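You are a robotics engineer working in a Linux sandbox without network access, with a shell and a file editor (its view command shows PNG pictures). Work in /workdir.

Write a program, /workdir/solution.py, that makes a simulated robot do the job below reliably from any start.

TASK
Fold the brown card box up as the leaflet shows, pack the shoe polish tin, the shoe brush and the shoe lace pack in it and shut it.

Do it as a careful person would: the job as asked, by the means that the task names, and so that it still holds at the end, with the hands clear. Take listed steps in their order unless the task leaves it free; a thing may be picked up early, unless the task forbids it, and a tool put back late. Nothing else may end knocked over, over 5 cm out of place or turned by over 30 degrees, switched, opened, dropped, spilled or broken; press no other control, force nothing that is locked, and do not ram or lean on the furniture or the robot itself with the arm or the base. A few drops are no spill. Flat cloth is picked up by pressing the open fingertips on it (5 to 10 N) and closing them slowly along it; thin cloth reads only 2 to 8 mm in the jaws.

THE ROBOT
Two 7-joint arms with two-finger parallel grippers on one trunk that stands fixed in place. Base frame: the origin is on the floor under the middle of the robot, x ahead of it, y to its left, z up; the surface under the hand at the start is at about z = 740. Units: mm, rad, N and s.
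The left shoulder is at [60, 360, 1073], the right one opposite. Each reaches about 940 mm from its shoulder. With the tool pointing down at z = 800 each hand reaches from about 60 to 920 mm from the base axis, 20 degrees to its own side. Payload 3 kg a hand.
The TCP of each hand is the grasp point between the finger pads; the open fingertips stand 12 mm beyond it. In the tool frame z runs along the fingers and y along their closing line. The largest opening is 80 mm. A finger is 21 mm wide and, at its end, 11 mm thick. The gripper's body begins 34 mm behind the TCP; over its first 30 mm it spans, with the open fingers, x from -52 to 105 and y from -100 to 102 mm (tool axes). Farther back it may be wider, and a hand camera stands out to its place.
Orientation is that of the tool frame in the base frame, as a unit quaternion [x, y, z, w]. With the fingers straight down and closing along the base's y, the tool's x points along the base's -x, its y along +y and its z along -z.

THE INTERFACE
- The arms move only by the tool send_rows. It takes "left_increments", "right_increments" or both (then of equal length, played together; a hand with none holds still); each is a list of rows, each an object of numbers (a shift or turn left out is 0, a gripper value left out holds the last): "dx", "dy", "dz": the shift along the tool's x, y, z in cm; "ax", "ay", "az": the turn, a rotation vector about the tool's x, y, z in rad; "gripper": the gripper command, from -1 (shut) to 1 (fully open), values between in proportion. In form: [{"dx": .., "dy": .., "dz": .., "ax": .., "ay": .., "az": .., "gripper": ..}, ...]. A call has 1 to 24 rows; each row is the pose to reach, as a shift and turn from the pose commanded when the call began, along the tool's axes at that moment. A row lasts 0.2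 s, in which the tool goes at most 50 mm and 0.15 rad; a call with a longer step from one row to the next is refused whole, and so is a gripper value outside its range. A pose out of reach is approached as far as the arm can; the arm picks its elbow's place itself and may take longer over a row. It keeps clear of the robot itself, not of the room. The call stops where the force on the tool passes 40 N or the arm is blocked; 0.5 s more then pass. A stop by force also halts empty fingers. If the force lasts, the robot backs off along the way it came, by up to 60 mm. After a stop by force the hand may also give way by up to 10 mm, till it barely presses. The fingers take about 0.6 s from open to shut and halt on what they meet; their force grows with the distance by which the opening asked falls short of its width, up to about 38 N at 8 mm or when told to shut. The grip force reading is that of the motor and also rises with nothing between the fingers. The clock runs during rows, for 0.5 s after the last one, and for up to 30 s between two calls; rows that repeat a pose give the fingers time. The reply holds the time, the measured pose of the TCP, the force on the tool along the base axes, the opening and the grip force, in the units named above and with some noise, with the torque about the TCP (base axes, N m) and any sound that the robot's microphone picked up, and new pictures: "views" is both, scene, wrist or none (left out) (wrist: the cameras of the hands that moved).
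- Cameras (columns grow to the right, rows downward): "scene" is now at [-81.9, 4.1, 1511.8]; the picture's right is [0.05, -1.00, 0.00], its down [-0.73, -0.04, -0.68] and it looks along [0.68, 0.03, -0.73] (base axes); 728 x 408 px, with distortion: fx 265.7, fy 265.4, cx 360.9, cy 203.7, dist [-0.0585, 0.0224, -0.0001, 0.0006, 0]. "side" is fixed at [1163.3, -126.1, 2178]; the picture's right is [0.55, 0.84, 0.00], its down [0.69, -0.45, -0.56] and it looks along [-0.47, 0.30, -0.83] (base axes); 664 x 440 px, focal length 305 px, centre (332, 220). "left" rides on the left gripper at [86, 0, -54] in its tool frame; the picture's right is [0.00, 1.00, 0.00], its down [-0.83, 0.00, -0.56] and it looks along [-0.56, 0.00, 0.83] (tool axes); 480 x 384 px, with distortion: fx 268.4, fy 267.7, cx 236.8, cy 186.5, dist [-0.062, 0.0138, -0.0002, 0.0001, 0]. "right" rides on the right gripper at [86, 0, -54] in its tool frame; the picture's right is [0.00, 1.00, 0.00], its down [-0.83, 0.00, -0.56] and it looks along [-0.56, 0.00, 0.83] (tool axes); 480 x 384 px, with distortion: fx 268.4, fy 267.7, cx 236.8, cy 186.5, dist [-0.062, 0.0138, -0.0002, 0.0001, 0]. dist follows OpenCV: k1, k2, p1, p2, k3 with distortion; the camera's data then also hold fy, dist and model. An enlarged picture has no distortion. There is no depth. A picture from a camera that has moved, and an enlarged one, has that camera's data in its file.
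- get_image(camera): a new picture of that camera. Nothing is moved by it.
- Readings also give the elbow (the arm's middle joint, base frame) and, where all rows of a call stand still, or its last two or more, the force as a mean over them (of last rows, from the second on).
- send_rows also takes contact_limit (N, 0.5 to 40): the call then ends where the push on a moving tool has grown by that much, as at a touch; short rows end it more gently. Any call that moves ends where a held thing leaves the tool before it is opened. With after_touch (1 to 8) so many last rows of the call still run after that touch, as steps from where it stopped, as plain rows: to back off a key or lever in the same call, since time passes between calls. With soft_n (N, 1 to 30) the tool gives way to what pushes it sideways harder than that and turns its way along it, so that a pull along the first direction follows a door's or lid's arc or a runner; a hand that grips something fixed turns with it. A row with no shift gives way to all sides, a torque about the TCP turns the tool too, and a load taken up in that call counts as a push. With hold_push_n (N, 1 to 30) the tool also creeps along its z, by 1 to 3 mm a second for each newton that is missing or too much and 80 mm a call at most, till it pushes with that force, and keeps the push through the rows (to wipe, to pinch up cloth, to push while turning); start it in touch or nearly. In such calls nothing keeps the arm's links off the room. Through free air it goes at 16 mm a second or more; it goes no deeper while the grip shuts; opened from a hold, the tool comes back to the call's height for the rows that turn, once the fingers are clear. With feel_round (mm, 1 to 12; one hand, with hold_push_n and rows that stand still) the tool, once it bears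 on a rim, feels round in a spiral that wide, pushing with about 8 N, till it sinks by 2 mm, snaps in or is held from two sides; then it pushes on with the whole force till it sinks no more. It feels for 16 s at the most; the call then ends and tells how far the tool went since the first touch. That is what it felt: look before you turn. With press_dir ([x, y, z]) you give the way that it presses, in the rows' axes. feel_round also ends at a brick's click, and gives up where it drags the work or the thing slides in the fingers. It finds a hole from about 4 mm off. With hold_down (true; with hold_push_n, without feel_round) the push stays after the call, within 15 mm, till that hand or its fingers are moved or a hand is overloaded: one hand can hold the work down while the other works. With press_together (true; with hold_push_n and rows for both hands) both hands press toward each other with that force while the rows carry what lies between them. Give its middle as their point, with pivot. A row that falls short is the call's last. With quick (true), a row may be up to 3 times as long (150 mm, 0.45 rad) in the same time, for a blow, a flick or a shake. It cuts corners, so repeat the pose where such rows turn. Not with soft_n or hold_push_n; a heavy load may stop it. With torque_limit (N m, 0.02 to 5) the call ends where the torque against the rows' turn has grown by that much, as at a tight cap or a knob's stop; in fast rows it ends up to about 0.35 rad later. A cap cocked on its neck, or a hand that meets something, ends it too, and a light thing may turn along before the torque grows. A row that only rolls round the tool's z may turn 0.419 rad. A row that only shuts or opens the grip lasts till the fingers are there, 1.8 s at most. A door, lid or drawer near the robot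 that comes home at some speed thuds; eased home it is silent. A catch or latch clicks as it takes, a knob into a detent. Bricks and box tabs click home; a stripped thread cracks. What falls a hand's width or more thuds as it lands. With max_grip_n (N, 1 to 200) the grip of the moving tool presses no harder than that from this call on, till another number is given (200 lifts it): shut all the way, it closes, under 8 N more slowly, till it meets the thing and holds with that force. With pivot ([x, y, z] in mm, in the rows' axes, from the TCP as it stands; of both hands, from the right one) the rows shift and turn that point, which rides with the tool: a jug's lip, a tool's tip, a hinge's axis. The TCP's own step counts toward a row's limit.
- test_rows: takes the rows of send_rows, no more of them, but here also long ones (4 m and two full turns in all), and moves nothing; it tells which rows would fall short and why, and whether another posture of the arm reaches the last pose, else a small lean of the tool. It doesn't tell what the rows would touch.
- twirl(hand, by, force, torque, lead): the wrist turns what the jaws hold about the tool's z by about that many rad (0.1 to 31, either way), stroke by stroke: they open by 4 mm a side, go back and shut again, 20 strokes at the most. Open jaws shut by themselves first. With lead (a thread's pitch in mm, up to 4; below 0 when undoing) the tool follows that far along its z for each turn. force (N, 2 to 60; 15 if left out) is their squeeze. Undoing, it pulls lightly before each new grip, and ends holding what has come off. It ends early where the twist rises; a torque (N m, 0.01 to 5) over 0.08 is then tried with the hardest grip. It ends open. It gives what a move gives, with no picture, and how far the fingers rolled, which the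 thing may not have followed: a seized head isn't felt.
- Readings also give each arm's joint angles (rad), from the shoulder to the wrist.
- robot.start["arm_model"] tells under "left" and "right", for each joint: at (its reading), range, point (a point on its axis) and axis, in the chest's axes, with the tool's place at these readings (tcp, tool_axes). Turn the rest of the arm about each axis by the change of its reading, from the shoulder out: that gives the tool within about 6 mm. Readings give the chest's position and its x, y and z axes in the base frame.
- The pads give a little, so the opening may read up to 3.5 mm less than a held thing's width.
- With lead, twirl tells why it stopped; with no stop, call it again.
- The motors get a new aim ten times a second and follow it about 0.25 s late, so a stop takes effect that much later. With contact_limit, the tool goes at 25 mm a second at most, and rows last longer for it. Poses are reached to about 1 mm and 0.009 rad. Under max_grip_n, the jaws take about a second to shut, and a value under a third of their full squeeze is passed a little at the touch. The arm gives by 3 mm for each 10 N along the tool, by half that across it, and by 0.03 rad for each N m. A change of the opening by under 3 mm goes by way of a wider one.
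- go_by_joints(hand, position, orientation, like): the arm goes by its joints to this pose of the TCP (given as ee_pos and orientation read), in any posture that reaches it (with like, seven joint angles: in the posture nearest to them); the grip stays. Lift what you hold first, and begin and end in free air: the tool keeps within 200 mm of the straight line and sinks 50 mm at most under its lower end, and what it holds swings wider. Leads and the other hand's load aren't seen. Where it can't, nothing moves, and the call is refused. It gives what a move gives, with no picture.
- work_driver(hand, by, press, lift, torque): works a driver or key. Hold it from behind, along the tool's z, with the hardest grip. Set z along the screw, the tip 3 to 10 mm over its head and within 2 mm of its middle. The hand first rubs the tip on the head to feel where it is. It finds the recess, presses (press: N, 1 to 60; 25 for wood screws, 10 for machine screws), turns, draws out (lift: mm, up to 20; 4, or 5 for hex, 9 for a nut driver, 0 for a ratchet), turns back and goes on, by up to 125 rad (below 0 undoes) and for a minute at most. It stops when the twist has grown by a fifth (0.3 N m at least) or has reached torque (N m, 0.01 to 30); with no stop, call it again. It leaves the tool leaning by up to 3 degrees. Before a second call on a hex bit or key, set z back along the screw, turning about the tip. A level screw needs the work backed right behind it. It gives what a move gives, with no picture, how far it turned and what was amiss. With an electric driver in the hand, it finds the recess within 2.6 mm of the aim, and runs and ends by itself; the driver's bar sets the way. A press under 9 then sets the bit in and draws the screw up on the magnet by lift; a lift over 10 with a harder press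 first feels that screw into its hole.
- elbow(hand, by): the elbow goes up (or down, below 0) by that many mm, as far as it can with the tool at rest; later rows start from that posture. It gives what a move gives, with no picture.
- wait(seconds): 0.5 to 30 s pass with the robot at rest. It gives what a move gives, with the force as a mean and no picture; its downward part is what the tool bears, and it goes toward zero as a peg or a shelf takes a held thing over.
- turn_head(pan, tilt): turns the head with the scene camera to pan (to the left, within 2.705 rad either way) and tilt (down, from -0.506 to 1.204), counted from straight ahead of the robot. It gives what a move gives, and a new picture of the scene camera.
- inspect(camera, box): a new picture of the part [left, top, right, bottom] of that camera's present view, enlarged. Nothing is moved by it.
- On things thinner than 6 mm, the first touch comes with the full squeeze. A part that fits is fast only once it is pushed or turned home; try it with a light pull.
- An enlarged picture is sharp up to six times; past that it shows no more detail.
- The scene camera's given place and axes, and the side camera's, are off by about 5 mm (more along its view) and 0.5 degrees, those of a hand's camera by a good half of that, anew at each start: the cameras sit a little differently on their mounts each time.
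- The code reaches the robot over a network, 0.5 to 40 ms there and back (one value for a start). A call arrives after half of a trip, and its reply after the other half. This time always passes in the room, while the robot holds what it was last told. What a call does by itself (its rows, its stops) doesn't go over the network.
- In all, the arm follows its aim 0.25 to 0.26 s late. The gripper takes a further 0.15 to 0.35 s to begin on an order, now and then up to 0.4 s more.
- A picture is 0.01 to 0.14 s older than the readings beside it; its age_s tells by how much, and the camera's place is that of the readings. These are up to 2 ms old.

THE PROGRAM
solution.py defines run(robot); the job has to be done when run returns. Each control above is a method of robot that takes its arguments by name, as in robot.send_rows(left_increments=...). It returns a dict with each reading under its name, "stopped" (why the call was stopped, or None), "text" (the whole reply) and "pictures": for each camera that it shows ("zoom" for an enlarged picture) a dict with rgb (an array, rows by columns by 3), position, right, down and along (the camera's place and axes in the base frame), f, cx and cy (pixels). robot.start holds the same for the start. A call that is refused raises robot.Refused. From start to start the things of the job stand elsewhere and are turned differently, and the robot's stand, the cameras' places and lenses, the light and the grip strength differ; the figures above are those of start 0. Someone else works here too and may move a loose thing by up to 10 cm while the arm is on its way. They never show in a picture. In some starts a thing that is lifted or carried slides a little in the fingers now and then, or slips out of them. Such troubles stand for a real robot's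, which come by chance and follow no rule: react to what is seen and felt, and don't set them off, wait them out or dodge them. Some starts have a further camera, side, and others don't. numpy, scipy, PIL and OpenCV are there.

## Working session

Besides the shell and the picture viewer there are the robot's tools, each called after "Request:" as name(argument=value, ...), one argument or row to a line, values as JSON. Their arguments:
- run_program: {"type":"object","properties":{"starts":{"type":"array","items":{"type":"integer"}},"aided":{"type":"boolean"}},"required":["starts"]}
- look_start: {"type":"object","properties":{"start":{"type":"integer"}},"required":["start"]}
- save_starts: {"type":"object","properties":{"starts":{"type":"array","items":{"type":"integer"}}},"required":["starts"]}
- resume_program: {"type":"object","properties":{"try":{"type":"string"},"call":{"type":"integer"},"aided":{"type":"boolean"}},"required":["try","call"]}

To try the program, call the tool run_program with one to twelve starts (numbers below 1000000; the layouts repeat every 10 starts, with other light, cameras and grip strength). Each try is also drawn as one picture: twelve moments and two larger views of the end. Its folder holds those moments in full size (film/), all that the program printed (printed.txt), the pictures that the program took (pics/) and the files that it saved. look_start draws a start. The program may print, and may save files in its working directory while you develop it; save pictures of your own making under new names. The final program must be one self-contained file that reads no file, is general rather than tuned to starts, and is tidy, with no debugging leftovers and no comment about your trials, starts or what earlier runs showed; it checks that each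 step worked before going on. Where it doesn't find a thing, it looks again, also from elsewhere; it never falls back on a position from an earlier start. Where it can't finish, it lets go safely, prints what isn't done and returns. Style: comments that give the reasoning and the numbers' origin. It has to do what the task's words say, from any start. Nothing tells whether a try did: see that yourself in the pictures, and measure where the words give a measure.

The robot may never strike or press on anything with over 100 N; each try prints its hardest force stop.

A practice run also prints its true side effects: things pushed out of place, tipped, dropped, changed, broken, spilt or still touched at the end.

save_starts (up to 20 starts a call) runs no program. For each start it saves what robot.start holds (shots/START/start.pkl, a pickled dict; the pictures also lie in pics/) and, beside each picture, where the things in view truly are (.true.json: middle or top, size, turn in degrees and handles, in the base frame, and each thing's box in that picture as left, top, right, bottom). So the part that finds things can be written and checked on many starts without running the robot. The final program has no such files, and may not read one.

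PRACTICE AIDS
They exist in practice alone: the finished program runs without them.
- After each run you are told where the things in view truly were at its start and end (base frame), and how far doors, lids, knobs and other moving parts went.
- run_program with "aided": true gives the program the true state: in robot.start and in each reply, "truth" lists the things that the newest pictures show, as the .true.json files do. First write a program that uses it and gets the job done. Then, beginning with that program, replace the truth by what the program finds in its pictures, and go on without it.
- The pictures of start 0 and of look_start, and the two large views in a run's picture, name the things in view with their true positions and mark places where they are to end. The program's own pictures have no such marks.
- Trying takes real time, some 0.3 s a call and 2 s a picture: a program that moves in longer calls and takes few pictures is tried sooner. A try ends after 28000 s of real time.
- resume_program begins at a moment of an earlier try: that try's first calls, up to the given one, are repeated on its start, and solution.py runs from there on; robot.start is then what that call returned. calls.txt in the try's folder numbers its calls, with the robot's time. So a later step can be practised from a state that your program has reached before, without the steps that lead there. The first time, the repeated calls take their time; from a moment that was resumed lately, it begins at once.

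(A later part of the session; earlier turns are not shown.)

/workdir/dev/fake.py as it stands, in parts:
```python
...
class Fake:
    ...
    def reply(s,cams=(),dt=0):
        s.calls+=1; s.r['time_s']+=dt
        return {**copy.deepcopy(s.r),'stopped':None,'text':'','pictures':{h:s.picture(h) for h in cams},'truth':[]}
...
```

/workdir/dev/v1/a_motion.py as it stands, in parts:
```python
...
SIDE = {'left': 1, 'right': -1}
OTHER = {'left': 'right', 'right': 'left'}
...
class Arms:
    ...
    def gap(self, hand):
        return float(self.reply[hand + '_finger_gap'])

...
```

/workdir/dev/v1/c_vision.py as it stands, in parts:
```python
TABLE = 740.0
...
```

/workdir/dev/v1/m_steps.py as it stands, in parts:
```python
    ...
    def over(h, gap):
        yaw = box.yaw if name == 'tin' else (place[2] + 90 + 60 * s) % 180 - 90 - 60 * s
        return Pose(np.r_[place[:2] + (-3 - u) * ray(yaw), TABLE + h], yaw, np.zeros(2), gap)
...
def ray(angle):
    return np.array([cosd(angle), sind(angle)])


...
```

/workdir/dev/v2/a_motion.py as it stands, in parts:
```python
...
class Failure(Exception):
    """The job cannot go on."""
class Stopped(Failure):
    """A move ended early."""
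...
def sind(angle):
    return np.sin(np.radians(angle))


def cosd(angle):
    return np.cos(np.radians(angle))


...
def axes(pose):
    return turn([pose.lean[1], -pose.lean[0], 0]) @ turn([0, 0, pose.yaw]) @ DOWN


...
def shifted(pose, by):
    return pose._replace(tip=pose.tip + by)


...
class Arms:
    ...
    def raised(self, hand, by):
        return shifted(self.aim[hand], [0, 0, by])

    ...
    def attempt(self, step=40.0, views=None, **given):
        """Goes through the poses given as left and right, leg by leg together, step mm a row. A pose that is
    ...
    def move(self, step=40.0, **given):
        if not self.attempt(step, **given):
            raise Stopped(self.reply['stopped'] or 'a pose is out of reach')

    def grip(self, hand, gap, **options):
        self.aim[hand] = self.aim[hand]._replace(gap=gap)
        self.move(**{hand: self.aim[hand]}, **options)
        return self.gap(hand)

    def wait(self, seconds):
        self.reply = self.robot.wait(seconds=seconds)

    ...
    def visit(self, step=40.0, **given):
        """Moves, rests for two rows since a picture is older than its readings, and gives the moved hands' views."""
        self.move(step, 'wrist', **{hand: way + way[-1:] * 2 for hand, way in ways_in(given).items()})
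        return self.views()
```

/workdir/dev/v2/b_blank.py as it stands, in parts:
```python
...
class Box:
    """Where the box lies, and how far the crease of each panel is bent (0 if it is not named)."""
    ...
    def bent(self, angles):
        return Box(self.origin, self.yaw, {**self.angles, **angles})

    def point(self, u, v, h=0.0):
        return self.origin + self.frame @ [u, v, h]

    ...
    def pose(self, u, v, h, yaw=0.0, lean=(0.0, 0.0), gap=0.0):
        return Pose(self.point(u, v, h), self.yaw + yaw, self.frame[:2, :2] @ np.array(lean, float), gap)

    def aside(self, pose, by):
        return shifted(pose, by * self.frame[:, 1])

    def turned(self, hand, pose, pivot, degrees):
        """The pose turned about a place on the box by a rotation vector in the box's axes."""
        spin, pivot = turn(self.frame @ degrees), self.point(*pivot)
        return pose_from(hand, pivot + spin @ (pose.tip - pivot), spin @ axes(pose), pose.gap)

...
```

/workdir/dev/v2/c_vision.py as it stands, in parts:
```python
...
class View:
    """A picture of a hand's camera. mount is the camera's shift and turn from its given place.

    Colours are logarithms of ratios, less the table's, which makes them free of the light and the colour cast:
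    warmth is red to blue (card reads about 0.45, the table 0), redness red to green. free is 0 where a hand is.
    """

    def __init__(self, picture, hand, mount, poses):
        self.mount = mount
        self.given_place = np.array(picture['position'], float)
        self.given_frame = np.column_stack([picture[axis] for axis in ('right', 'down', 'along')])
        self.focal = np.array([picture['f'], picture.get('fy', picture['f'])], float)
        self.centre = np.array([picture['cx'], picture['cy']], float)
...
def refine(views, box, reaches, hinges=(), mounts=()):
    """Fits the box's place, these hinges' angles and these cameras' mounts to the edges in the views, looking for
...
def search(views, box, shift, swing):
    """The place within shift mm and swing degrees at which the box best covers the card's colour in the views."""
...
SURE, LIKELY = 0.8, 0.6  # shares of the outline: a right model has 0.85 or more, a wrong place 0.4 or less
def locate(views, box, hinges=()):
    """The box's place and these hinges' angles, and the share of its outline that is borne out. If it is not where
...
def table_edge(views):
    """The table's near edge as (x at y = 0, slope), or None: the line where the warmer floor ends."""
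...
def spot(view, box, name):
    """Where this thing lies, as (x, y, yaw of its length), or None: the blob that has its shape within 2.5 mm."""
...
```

```bash
cd /workdir/dev/v2; sed -i 's/card reads about 0.45/card reads about 0.5/' c_vision.py
cat > k_look.py <<'E'


# -------------------------------------------------------------------------------------------- looking and checking

def station(box, hand, yaw=0, lean=0, gap=0):
    """Beside the box, where the hand can turn without reaching the card. lean points it toward the box."""
    s = SIDE[hand]
    return box.pose(-45, 215 * s, 120, yaw * s, (0, -lean * s), gap)


def look(arms, box, angles=None, hinges=(), hands=SIDE):
    """Looks at the box, which should have these angles by now, and measures its place, them and the hinges.
    In doubt it looks from the side as well, and if the box isn't seen at all, anew from higher up."""
    angles = angles or {}
    box = box.bent(angles)
    out = 125 if len(hands) == 2 else 175  # half a gripper's length apart, and more from a hand that holds the card
    for height in (170, 240):
        views = []
        for u, v, h, yaw in ((-45, out, height, 0), (-20, out + 45, height - 20, -90)):
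            views += arms.visit(**{hand: [station(box, hand), box.pose(u, v * SIDE[hand], h, yaw * SIDE[hand])]
                                   for hand in hands})
            found, share = locate(views, box, [*angles, *hinges])
            if share > SURE and all(abs(found.angle(hinge) - angle) < 7 for hinge, angle in angles.items()):
                break
        if share > LIKELY:
            return found
    raise Failure('the box is not to be seen, or is not shaped as it should be')


def way_out(arms, hand):
    """Opens the fingers a little, gives them time, and draws them back along themselves and then up."""
    loose = arms.aim[hand]._replace(gap=min(arms.gap(hand) + 16, 80))
    back = shifted(loose, -70 * axes(loose)[:, 2])
    return [loose] * 4 + [back, shifted(back, [0, 0, max(TABLE + 120 - back.tip[2], 0)])]


def withdraw(arms, box, hands=SIDE):
    """Takes the hands from wherever a move was stopped to their stations."""
    ways = {}
    for hand in hands:
        way, rest = way_out(arms, hand), station(box, hand)
        ways[hand] = way + [shifted(rest, [0, 0, way[-1].tip[2] - rest.tip[2]]), rest]
    arms.move(20, max_grip_n=200, **ways)


def achieve(arms, box, act, angles, least, hinges=(), hands=SIDE, prepare=None):
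    """Acts and looks till the creases in angles, which should come to rest at these, stand at more than least."""
    for _ in range(3):
        box = prepare(arms, box) if prepare else box
        try:
            act(arms, box)
        except Stopped:
            withdraw(arms, box, hands)
        box = look(arms, box, angles, hinges, hands)
        if all(box.angle(hinge) > least for hinge in angles):
            return box
    raise Failure('the crease of the %s does not stay folded' % ' or the '.join(angles))


# ------------------------------------------------------------------------------------ the blank to the table's edge

OVERHANG = 74.0  # the edge lies this far before the base's middle: half of the front wall stands over it


def survey(arms):
    """Finds the blank and the table's edge, and fits the cameras' mounts on the way: the blank is seen with each
    hand turned two ways, which tells a camera's error from the blank's place. Gives the blank and its goal."""
    views = arms.views()
    for nearer in (0, 35, -35):
        # The search covers the table between the arms, and every turn of the blank with its lid away from them.
        box, _ = refine(views, search(views, Box([640, 0, TABLE], 0), 160, 70), (12, 8, 5))
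        stand = Box(box.origin - [nearer, 0, 0], 0)
        along = arms.visit(**{hand: stand.pose(-40, 130 * s, 190) for hand, s in SIDE.items()})
        across = arms.visit(**{hand: stand.pose(40, 110 * s, 190, -90 * s) for hand, s in SIDE.items()})
        box, share = refine(views + along + across, box, (12, 8, 5, 3, 2.5), mounts=list(arms.mounts.values()))
        edge = table_edge(across)
        if share > SURE and edge:
            break
        for mount in arms.mounts.values():
            mount[:] = 0
        views = across
    else:
        raise Failure('the blank or the edge of the table is not to be seen')
    # The hands work low on both sides of the blank, so it goes midway between the things that lie there.
    places = [spot(view, box, name) for view in along + across for name in THINGS]
    sides = [place[1] for place in places if place is not None] + [-340, 340]
    lane = (min(y for y in sides if y > box.origin[1]) + max(y for y in sides if y < box.origin[1])) / 2
    lane = np.clip(lane, -30, 30)  # within this, both hands reach all their poses
    return box, Box([edge[0] + edge[1] * lane + OVERHANG, lane, TABLE], 0)


def drag(arms, box, goal):
    """Slides the blank to its goal under the shut fingers of both hands, pressed 3.5 mm deep (8 N) on its side
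    flaps, in strokes of 80 mm at most. The card lags by about a fifth, so each stroke goes that much farther."""
    def at(blank, hand, h):
        # The fingers must press where the table still bears the card at the end of the stroke.
        short = goal.origin[0] - OVERHANG + 25 - blank.point(0, 150 * SIDE[hand])[0]
        return blank.pose(np.clip(short, 0, 32), 150 * SIDE[hand], h, -blank.yaw)

    def both(h):
        return {hand: at(box, hand, h) for hand in SIDE}
    for _ in range(10):
        found, share = locate(arms.visit(**both(150)), box)
        box = found if share > SURE else look(arms, box)
        shift, swing = goal.origin - box.origin, goal.yaw - box.yaw
        if abs(shift[0]) < 5 and abs(shift[1]) < 10 and abs(swing) < 2.5:
            return box
        part = min(1, 80 / max(np.linalg.norm(goal.point(0, 150 * s) - box.point(0, 150 * s)) for s in (1, -1)))
        shift, swing = part * shift, part * swing
        stroke = [Box(box.origin + shift * [1.25 * t, 1.1 * min(1, 2 * t), 0], box.yaw + 1.25 * swing * t)
                  for t in np.arange(1, 9) / 8]
        arms.move(**both(25))
        if arms.attempt(8, **both(6)) and arms.attempt(3, **both(-1.5)):
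            arms.attempt(5, **{hand: [at(blank, hand, -1.5) for blank in stroke] for hand in SIDE})
        arms.move(15, **{hand: arms.raised(hand, 30) for hand in SIDE})
        box = Box(box.origin + shift, box.yaw + swing)
    raise Failure('the blank does not slide to the edge of the table')
E
cat > m_walls.py <<'E'


# --------------------------------------------------------------------------------------------- front and back wall

PITCH = 36.0  # the right hand points this far forward at the table's edge, to reach under the card


def press(arms, hand, touch, depth):
    """Holds the card down: lands slowly where the fingertips just touch it, and aims depth mm deeper. The arm is a
    spring of about 2 N/mm, so under 1 N/mm means that the hand has no hold."""
    arms.move(12, **{hand: shifted(touch, [0, 0, 4])})
    for _ in range(3):
        if arms.attempt(2, **{hand: shifted(touch, [0, 0, -depth])}) and arms.force(hand)[2] > depth:
            return
    raise Stopped('the %s hand gets no hold on the card' % hand)


def base_hold(box, h):
    """The left fingers on the base, leaning so that their camera is out of the right hand's way."""
    return box.pose(14, 44, h, -180, (-14, 0), 44)


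def flap_hold(box, hand, h):
    """The fingers on the far end of a side flap, from where the hand is clear of the walls and the lid."""
    s = SIDE[hand]
    return box.pose(0, 172 * s, h, -90 * s, (0, -10 * s), 64)


def edge_finger(box, u, h):
    """The right hand's shut fingers at the right end of the front wall, away from the left hand."""
    return box.pose(u, -66, h, 0, (PITCH, 0))


def way_under(box):
    """Round the front wall's overhanging edge to below it."""
    return [box.pose(-116, -120, 60, 0, (15, 0)), edge_finger(box, -116, -24)]


def under_edge(box, crease, length, angle):
    """The finger's upper face, 16 mm from its end, bears the edge of the card that turns about the crease at u."""
    edge = [crease, 0] + length * ray(180 - angle)
    return edge_finger(box, *(edge + 16 * ray(-max(90 - PITCH, angle)) - 10.5 * ray(PITCH)))


def against_front(box, angle, r=38):
    """The fingertip on the outside of the front wall, r from its crease. Past the angle at which the wall lies
    square to the finger, the tip's other corner takes over."""
    touch = [-48.5, 1] + r * ray(180 - angle) - ray(90 - angle)
    return edge_finger(box, *(touch - 10.5 * ray(PITCH) * np.clip(4 * sind(angle + PITCH), -1, 1)))


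def crease_back(arms, box):
    """Breaks the back wall's crease while the blank is flat: the left hand holds the back wall down and the right
    lifts all that lies before it to 56 degrees. Laid down again, the lid stands some 23 degrees off the table,
    room for a finger. The left hand stays on the base, for the blank would now rock over on to its lid."""
    def hold(h):
        return box.pose(68, 36, h, -180, (-20, 0), 56)
    lift = partial(under_edge, box, 48.5, 149)
    arms.move(left=[hold(70), hold(20)], right=way_under(box))
    press(arms, 'left', hold(4.5), 7)
    arms.move(15, right=[lift(angle) for angle in (-2, 10, 25, 40, 56)])
    arms.wait(2.5)
    arms.move(20, right=[lift(42), lift(30), lift(20), shifted(lift(20), box.frame @ [-35, 0, -5])])
    arms.move(20, left=[hold(45), base_hold(box, 45)])
    press(arms, 'left', base_hold(box, 4), 7.5)


def raise_front(arms, box):
    """Lifts the front wall and pushes it over till its ears' edges meet the side flaps, at about 140 degrees."""
    arms.move(right=way_under(box))
    if arms.force('left')[2] < 7:
        press(arms, 'left', base_hold(box, 4), 7.5)
    arms.move(8, right=[under_edge(box, -48.5, 52, angle) for angle in (0, 20, 40, 55)]
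              + [against_front(box, angle) for angle in (75, 90, 105, 122)])
    for angle in range(134, 147, 3):
        arms.move(5, right=[against_front(box, angle)] * 3)
        if np.linalg.norm(arms.force('right')) > 3:  # the crease alone takes 2 N
            break
    arms.wait(3)
    arms.move(12, right=[against_front(box, angle, 40) for angle in (120, 100, 65)])
    arms.move(right=box.pose(-90, -150, 100, -30, (10, 10)))


def fold_front(arms, box, goal):
    box = achieve(arms, box, crease_back, {'back': 23}, 16, hands=['right'], prepare=partial(drag, goal=goal))
    return achieve(arms, box, raise_front, {'front': 81}, 72, hands=['right'])


def ramp(v, lean):
    """How high over the fingertips' middle a leaning finger is, at the wing's edge, with the tips v from the middle."""
    return 10.5 * sind(lean) + (117 - v + 10.5 * cosd(lean)) * cosd(lean) / sind(lean)


def under_lid(box, angle):
    """The right hand's shut fingers come from the side under the wing, which lies in the lid's plane."""
    lean, v = np.interp(angle, (20, 40), (48, 60)), np.interp(angle, (20, 40), (99, 92))
    below = 11.5 * sind(angle) + ramp(v, lean) * cosd(angle) + 1
    u, h = [48.5, 1] + np.interp(angle, (20, 80), (116, 98)) * ray(angle) - below * ray(angle + 90)
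    return box.pose(u, -v, max(h, 11.5), -90, (0, lean))


def behind_lid(box, hand, angle):
    """The wide open hand astride a wing, with the rear pad holding lid and back wall at this angle. Shut fingers
    would bend the wing with their thick roots. The pad slides toward the crease as it goes, so as not to lift."""
    s, lean, v = SIDE[hand], np.interp(angle, (35, 60), (60, 72)), np.interp(angle, (35, 60), (97, 90))
    u, h = [48.5, 1] + np.interp(angle, (20, 80, 140), (116, 104, 98)) * ray(angle) - ray(angle + 90)
    h -= np.interp(angle, (75, 105), (ramp(v, lean), -10))
    return box.pose(u - 40, v * s, h, 90 * s, (0, -lean * s), 80)


def lift_back(arms, box):
    """Brings the back wall to rest at about 40 degrees, high enough for the open hand. The left hand holds the base
    for this first, hardest part, with the wrist turned so that the lid has room to rise."""
    def hold(h):
        return box.pose(-14, 20, h, gap=50)
    beside = box.aside(under_lid(box, 17), -42)
    arms.move(right=[station(box, 'right'), box.pose(60, -175, 90, -90, (0, 45)), shifted(beside, [0, 0, 22])])
    arms.move(6, right=beside)
    arms.move(15, right=under_lid(box, 17))
    arms.move(left=[arms.raised('left', 85), hold(85), hold(25)])
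    press(arms, 'left', hold(2), 6.5)
    arms.move(12, right=[under_lid(box, angle) for angle in (25, 35, 50, 65, 78)])
    arms.wait(1.5)
    arms.move(20, right=[under_lid(box, angle) for angle in (60, 45, 33)])
    arms.move(left=[hold(75), flap_hold(box, 'left', 75)])
    arms.move(right=box.aside(arms.aim['right'], -45))


def raise_back(arms, box):
    """Takes lid and back wall over to the wall's stop at 140 degrees; the lid gives by some 8 more."""
    behind = partial(behind_lid, box, 'right')
    if box.angle('back') < 32:
        lift_back(arms, box)
    else:
        arms.move(left=[station(box, 'left', -90, 10, 64), flap_hold(box, 'left', 60)],
                  right=station(box, 'right', 90, 60, 80))
    first = max(32, box.angle('back') - 8)
    arms.move(right=box.aside(behind(first), -45))
    arms.grip('right', 80)
    press(arms, 'left', flap_hold(box, 'left', 3.8), 8)
    angles = [first] + [angle for angle in (45, 60, 75, 90, 105, 120, 132, 143, 148) if angle > first]
    arms.move(15, right=[behind(angle) for angle in angles])
    arms.wait(7)
    arms.move(20, right=[behind(angle) for angle in (130, 115, 100, 90, 75)])
    arms.move(right=box.aside(arms.aim['right'], -70))
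    arms.move(15, left=arms.raised('left', 50))


def fold_back(arms, box):
    return achieve(arms, box, raise_back, {'back': 81}, 72, ['front'])


# ------------------------------------------------------------------------------------------------------------ ears

def hook_ears(arms, box, hand, ears):
    """Turns flat ears in by about 45 degrees, with the hand slanting in from the side: an upright one would meet
    the lid's wing. It pushes low down, since a push high on an ear tips the wall instead."""
    s = SIDE[hand]

    def at(u, v, gap, h=12, lean=42):
        return box.pose(u, v * s, h, 90 * s, (0, -lean * s), gap)
    if 'back' in ears:
        # The open hand goes astride the ear; as it shuts, the rear finger draws the ear forward.
        arms.move(**{hand: [at(28, 170, 80, 70), at(28, 145, 80, 32)]})
        arms.move(8, **{hand: at(28, 120, 80)})
        arms.grip(hand, 30)
        arms.move(8, **{hand: [at(12, 108, 30), at(4, 96, 30, 16, 52)] + [at(4, 86, 30, 23, 60)] * 5})
        arms.move(25, **{hand: [at(0, 125, 30, 26, 56), at(0, 150, 30, 30)]})
    if 'front' in ears:
        arms.move(25, **{hand: at(-76, 150, 0, 30)})
        arms.move(8, **{hand: [at(-76, 120, 0), at(-48, 118, 0), at(-33, 108, 0)] + [at(-25, 96, 0, 14, 48)] * 4})
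        arms.move(25, **{hand: at(-42, 128, 0, 18)})
    arms.move(25, **{hand: at(-68, 165, 0, 55, 20)})


# For each ear: the height and forward lean of the shut fingers, their way (u, v) in an arc round the ear's crease
# at (+-48.5, 79) till the ear is at about 155 degrees, and their way out between the two ears.
SWEEP = {'back': (17, 17, [(27, 134), (26, 122), (18, 110), (14, 99), (13, 86), (16, 74), (22, 65), (31, 59)],
                  [(14, 70), (9, 112)]),
         'front': (15, 0, [(-34, 148), (-36, 126), (-25, 112), (-14, 94), (-12, 76), (-16, 66), (-26, 56)],
                   [(-12, 70), (-10, 112)])}


def sweep_ear(arms, box, hand, ear):
    height, lean, (start, *arc), out = SWEEP[ear]

    def at(u, v, h=height):
        return box.pose(u, v * SIDE[hand], h, 0, (lean, 0))
    arms.move(25, **{hand: [at(0.7 * start[0], 158, 40), at(*start)]})
    arms.move(8, **{hand: [at(*place) for place in arc]})
    arms.wait(3)
    arms.move(15, **{hand: [at(*place) for place in out] + [at(6, 148, 28)]})


def turn_ears_in(arms, box, hand):
    """Folds the ears on this hand's side that are not in yet, while the other hand holds the far side flap."""
    other = OTHER[hand]
    angle = {ear: box.angle('%s %s ear' % (hand, ear)) for ear in SWEEP}
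    flat = [ear for ear in SWEEP if angle[ear] < 50]
    arms.move(**{hand: [station(box, hand), station(box, hand, 90, 42, 80) if flat else station(box, hand)],
                 other: [station(box, other), station(box, other, -90, 10, 64), flap_hold(box, other, 60)]})
    press(arms, other, flap_hold(box, other, 3.8), 8)
    if flat:
        hook_ears(arms, box, hand, flat)
    arms.move(**{hand: box.pose(-68, 165 * SIDE[hand], 55, 0, (10, 0))})
    for ear in SWEEP:
        if angle[ear] < 82:
            sweep_ear(arms, box, hand, ear)
    arms.move(**{hand: box.pose(-10, 170 * SIDE[hand], 70), other: flap_hold(box, other, 60)})


def fold_ears(arms, box):
    for hand in ('right', 'left'):
        # Under 78 degrees an ear's lower edge still stands on the side flap and keeps it from rising.
        ears = {hand + ' front ear': 88, hand + ' back ear': 88}
        box = achieve(arms, box, partial(turn_ears_in, hand=hand), ears, 78, ['front', 'back'])
    return box


# ------------------------------------------------------------------------------------------------------ side walls

def front_pinch(box, hand, angle, r=35, gap=0):
    """The fingers astride the front wall at this angle, r from its crease, and leaning out of the other's way."""
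    s = SIDE[hand]
    upright = box.pose(-48.5, 52 * s, 1 + r, -90 * s, (0, -28 * s), gap)
    return box.turned(hand, upright, (-48.5, 0, 1), [0, angle - 90, 0])


def take_front(arms, box, holder, angle):
    """Pinches the front wall: a firm hold on the box, by which that wall can also be set upright."""
    arms.move(**{holder: [station(box, holder), station(box, holder, -90, 28, 36),
                          front_pinch(box, holder, angle - 4, 90, 36)], OTHER[holder]: station(box, OTHER[holder])})
    arms.move(15, **{holder: front_pinch(box, holder, angle - 4, gap=36)})
    arms.grip(holder, 0)
    arms.move(5, **{holder: front_pinch(box, holder, angle)})


def leave_front(arms, box, holder):
    s = SIDE[holder]
    arms.grip(holder, 30)
    arms.move(**{holder: [front_pinch(box, holder, 86, 75, 30),
                          box.pose(-68, 190 * s, 80, -90 * s, (0, -10 * s), 30)]})


def right_back(arms, box, hand):
    """Folding its ears has drawn the back wall outward; a push to just past upright brings it back to 80 degrees."""
    out = 70 * SIDE[hand]
    arms.move(**{hand: [station(box, hand, 90, 40, 80), box.aside(behind_lid(box, hand, 64), out)]})
    arms.move(15, **{hand: behind_lid(box, hand, 64)})
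    arms.move(10, **{hand: [behind_lid(box, hand, angle) for angle in (80, 97, 97, 97, 72)]})
    arms.move(**{hand: [box.aside(arms.aim[hand], out), station(box, hand, 90, 40)]})


def raise_side(arms, box, hand, front):
    """The holder rolls the box by 8 degrees, which lifts this side's flap off the table. The shut fingers go under
    it and push it upright, nearer and nearer to its crease so that only that one bends. It springs back to 45."""
    s, holder = SIDE[hand], OTHER[hand]

    def at(v, h, lean=36):
        return box.pose(-22, v * s, h, 90 * s, (0, -lean * s))

    def scoop(angle, r, lean):
        """The tip's upper corner on the outside of the flap at this angle, r from its crease."""
        inward, h = [0, 1] + r * ray(180 - angle) - ray(90 - angle) - 10.5 * ray(lean)
        return at(81 - inward, h, lean)

    def rolled(degrees):
        return box.turned(holder, front_pinch(box, holder, front), (0, -81 * s, 0), [degrees * s, 0, 0])
    arms.move(**{hand: [station(box, hand, 90, 36), at(210, 60)]})
    arms.move(15, **{hand: at(210, 13)})
    arms.move(5, **{holder: [rolled(4), rolled(8)]})
    arms.move(12, **{hand: at(172, 13)})
    arms.move(8, **{holder: [rolled(4), rolled(0)], hand: [at(172, 18), scoop(15, 86, 42)]})
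    arms.move(10, **{hand: [scoop(30, 80, 52), scoop(45, 72, 58), scoop(60, 60, 60), scoop(75, 42, 60),
                            scoop(90, 32, 61)]})
    # An ear's corner stands above the side wall's top unless its own wall is at 83 degrees or more.
    arms.move(5, **{holder: front_pinch(box, holder, 86)})
    arms.wait(1)
    arms.move(20, **{hand: [scoop(70, 44, 60), scoop(48, 70, 60), at(190, 45, 55)]})


def fork(box, hand, inward, h, tilt, gap=34):
    """The fingers closing along v, tilted toward the box, with the inner pad's end this far inside the side crease."""
    s = SIDE[hand]
    inward, h = [inward, h] - gap / 2 * ray(tilt)
    return box.pose(-7, (81 - inward) * s, h, 0, (0, -tilt * s), gap)


def roll_over(arms, box, hand):
    """The inner finger sets the flap upright, and goes on over the wall's top and down inside, folding the two top
    creases; the outer finger comes down outside the wall and keeps it from giving way."""
    at = partial(fork, box, hand)
    arms.move(**{hand: [station(box, hand, gap=34), at(-115, 62, 27)]})
    arms.move(14, **{hand: [at(-72, 60, 27), at(-42, 76, 27), at(-12, 84, 25)]})
    arms.move(8, **{hand: [at(10, 80, 25), at(23, 68, 25)]})
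    arms.move(6, **{hand: [at(28, 56, 25), at(30, 43, 15), at(31, 26, 0)]})
    arms.move(3, **{hand: at(28, 26, 0)})
    arms.grip(hand, 22)
    arms.move(5, **{hand: [at(19, 24, 0, 22), at(18, 13, 0, 22)]})
    arms.move(3, **{hand: at(13.5, 13, 0, 22)})


def latch(arms, box, hand):
    """Pinches the doubled wall lightly, which sets the tab over its slot, and presses on the wall's top with the
    gripper's body, with 28 N, till the tab has crept in and clicks. Tells whether it did."""
    arms.grip(hand, 0, max_grip_n=5)
    arms.move(1.5, **{hand: [fork(box, hand, 6.5, -3, 0, 0)] * 3})
    for _ in range(30):
        if arms.reply.get('heard'):
            break
        # The hand gives way sideways, so that it neither drags the box nor leans the wall.
        force = arms.force(hand)
        shift = np.r_[np.clip(force[:2] / 5, -2, 2), -np.clip((28 - force[2]) / 2.2, -2, 3)]
        arms.move(1, **{hand: [shifted(arms.aim[hand], shift)] * 10})
    clicked = bool(arms.reply.get('heard'))
    # Wide open, or a finger would lift the box on the way out.
    arms.grip(hand, 40, max_grip_n=200)
    arms.move(**{hand: [box.pose(-7, 79 * SIDE[hand], 75, gap=40), box.pose(-75, 180 * SIDE[hand], 90, gap=40)]})
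    return clicked


def fold_side(arms, box, hand, first):
    """One hand raises a side flap and rolls it in over the ears, while the other holds the front wall."""
    holder, outer = OTHER[hand], hand + ' outer'
    front = 80 if first else 86  # the first flap passes the ears more easily with the front wall a little out
    take_front(arms, box, holder, front)
    if first:
        right_back(arms, box, hand)
    box = box.bent({'front': 86, 'back': 82})
    box = achieve(arms, box, partial(raise_side, hand=hand, front=front), {outer: 45}, 33, ['back'], [hand])
    roll_over(arms, box, hand)
    if not latch(arms, box, hand):
        raise Failure('the tab of the %s wall does not click in' % hand)
    leave_front(arms, box, holder)
    rolled = {'back': 85, hand + ' front ear': 89, hand + ' back ear': 89, hand + ' top': 90, hand + ' inner': 90}
    box = look(arms, box.bent(rolled), {outer: 90}, ['back'])
    if box.angle(outer) < 80:
        raise Failure('the %s wall does not stay up' % hand)
    return box


def fold_sides(arms, box):
    return fold_side(arms, fold_side(arms, box, 'right', True), 'left', False)
E
```

```text
(no output)
```

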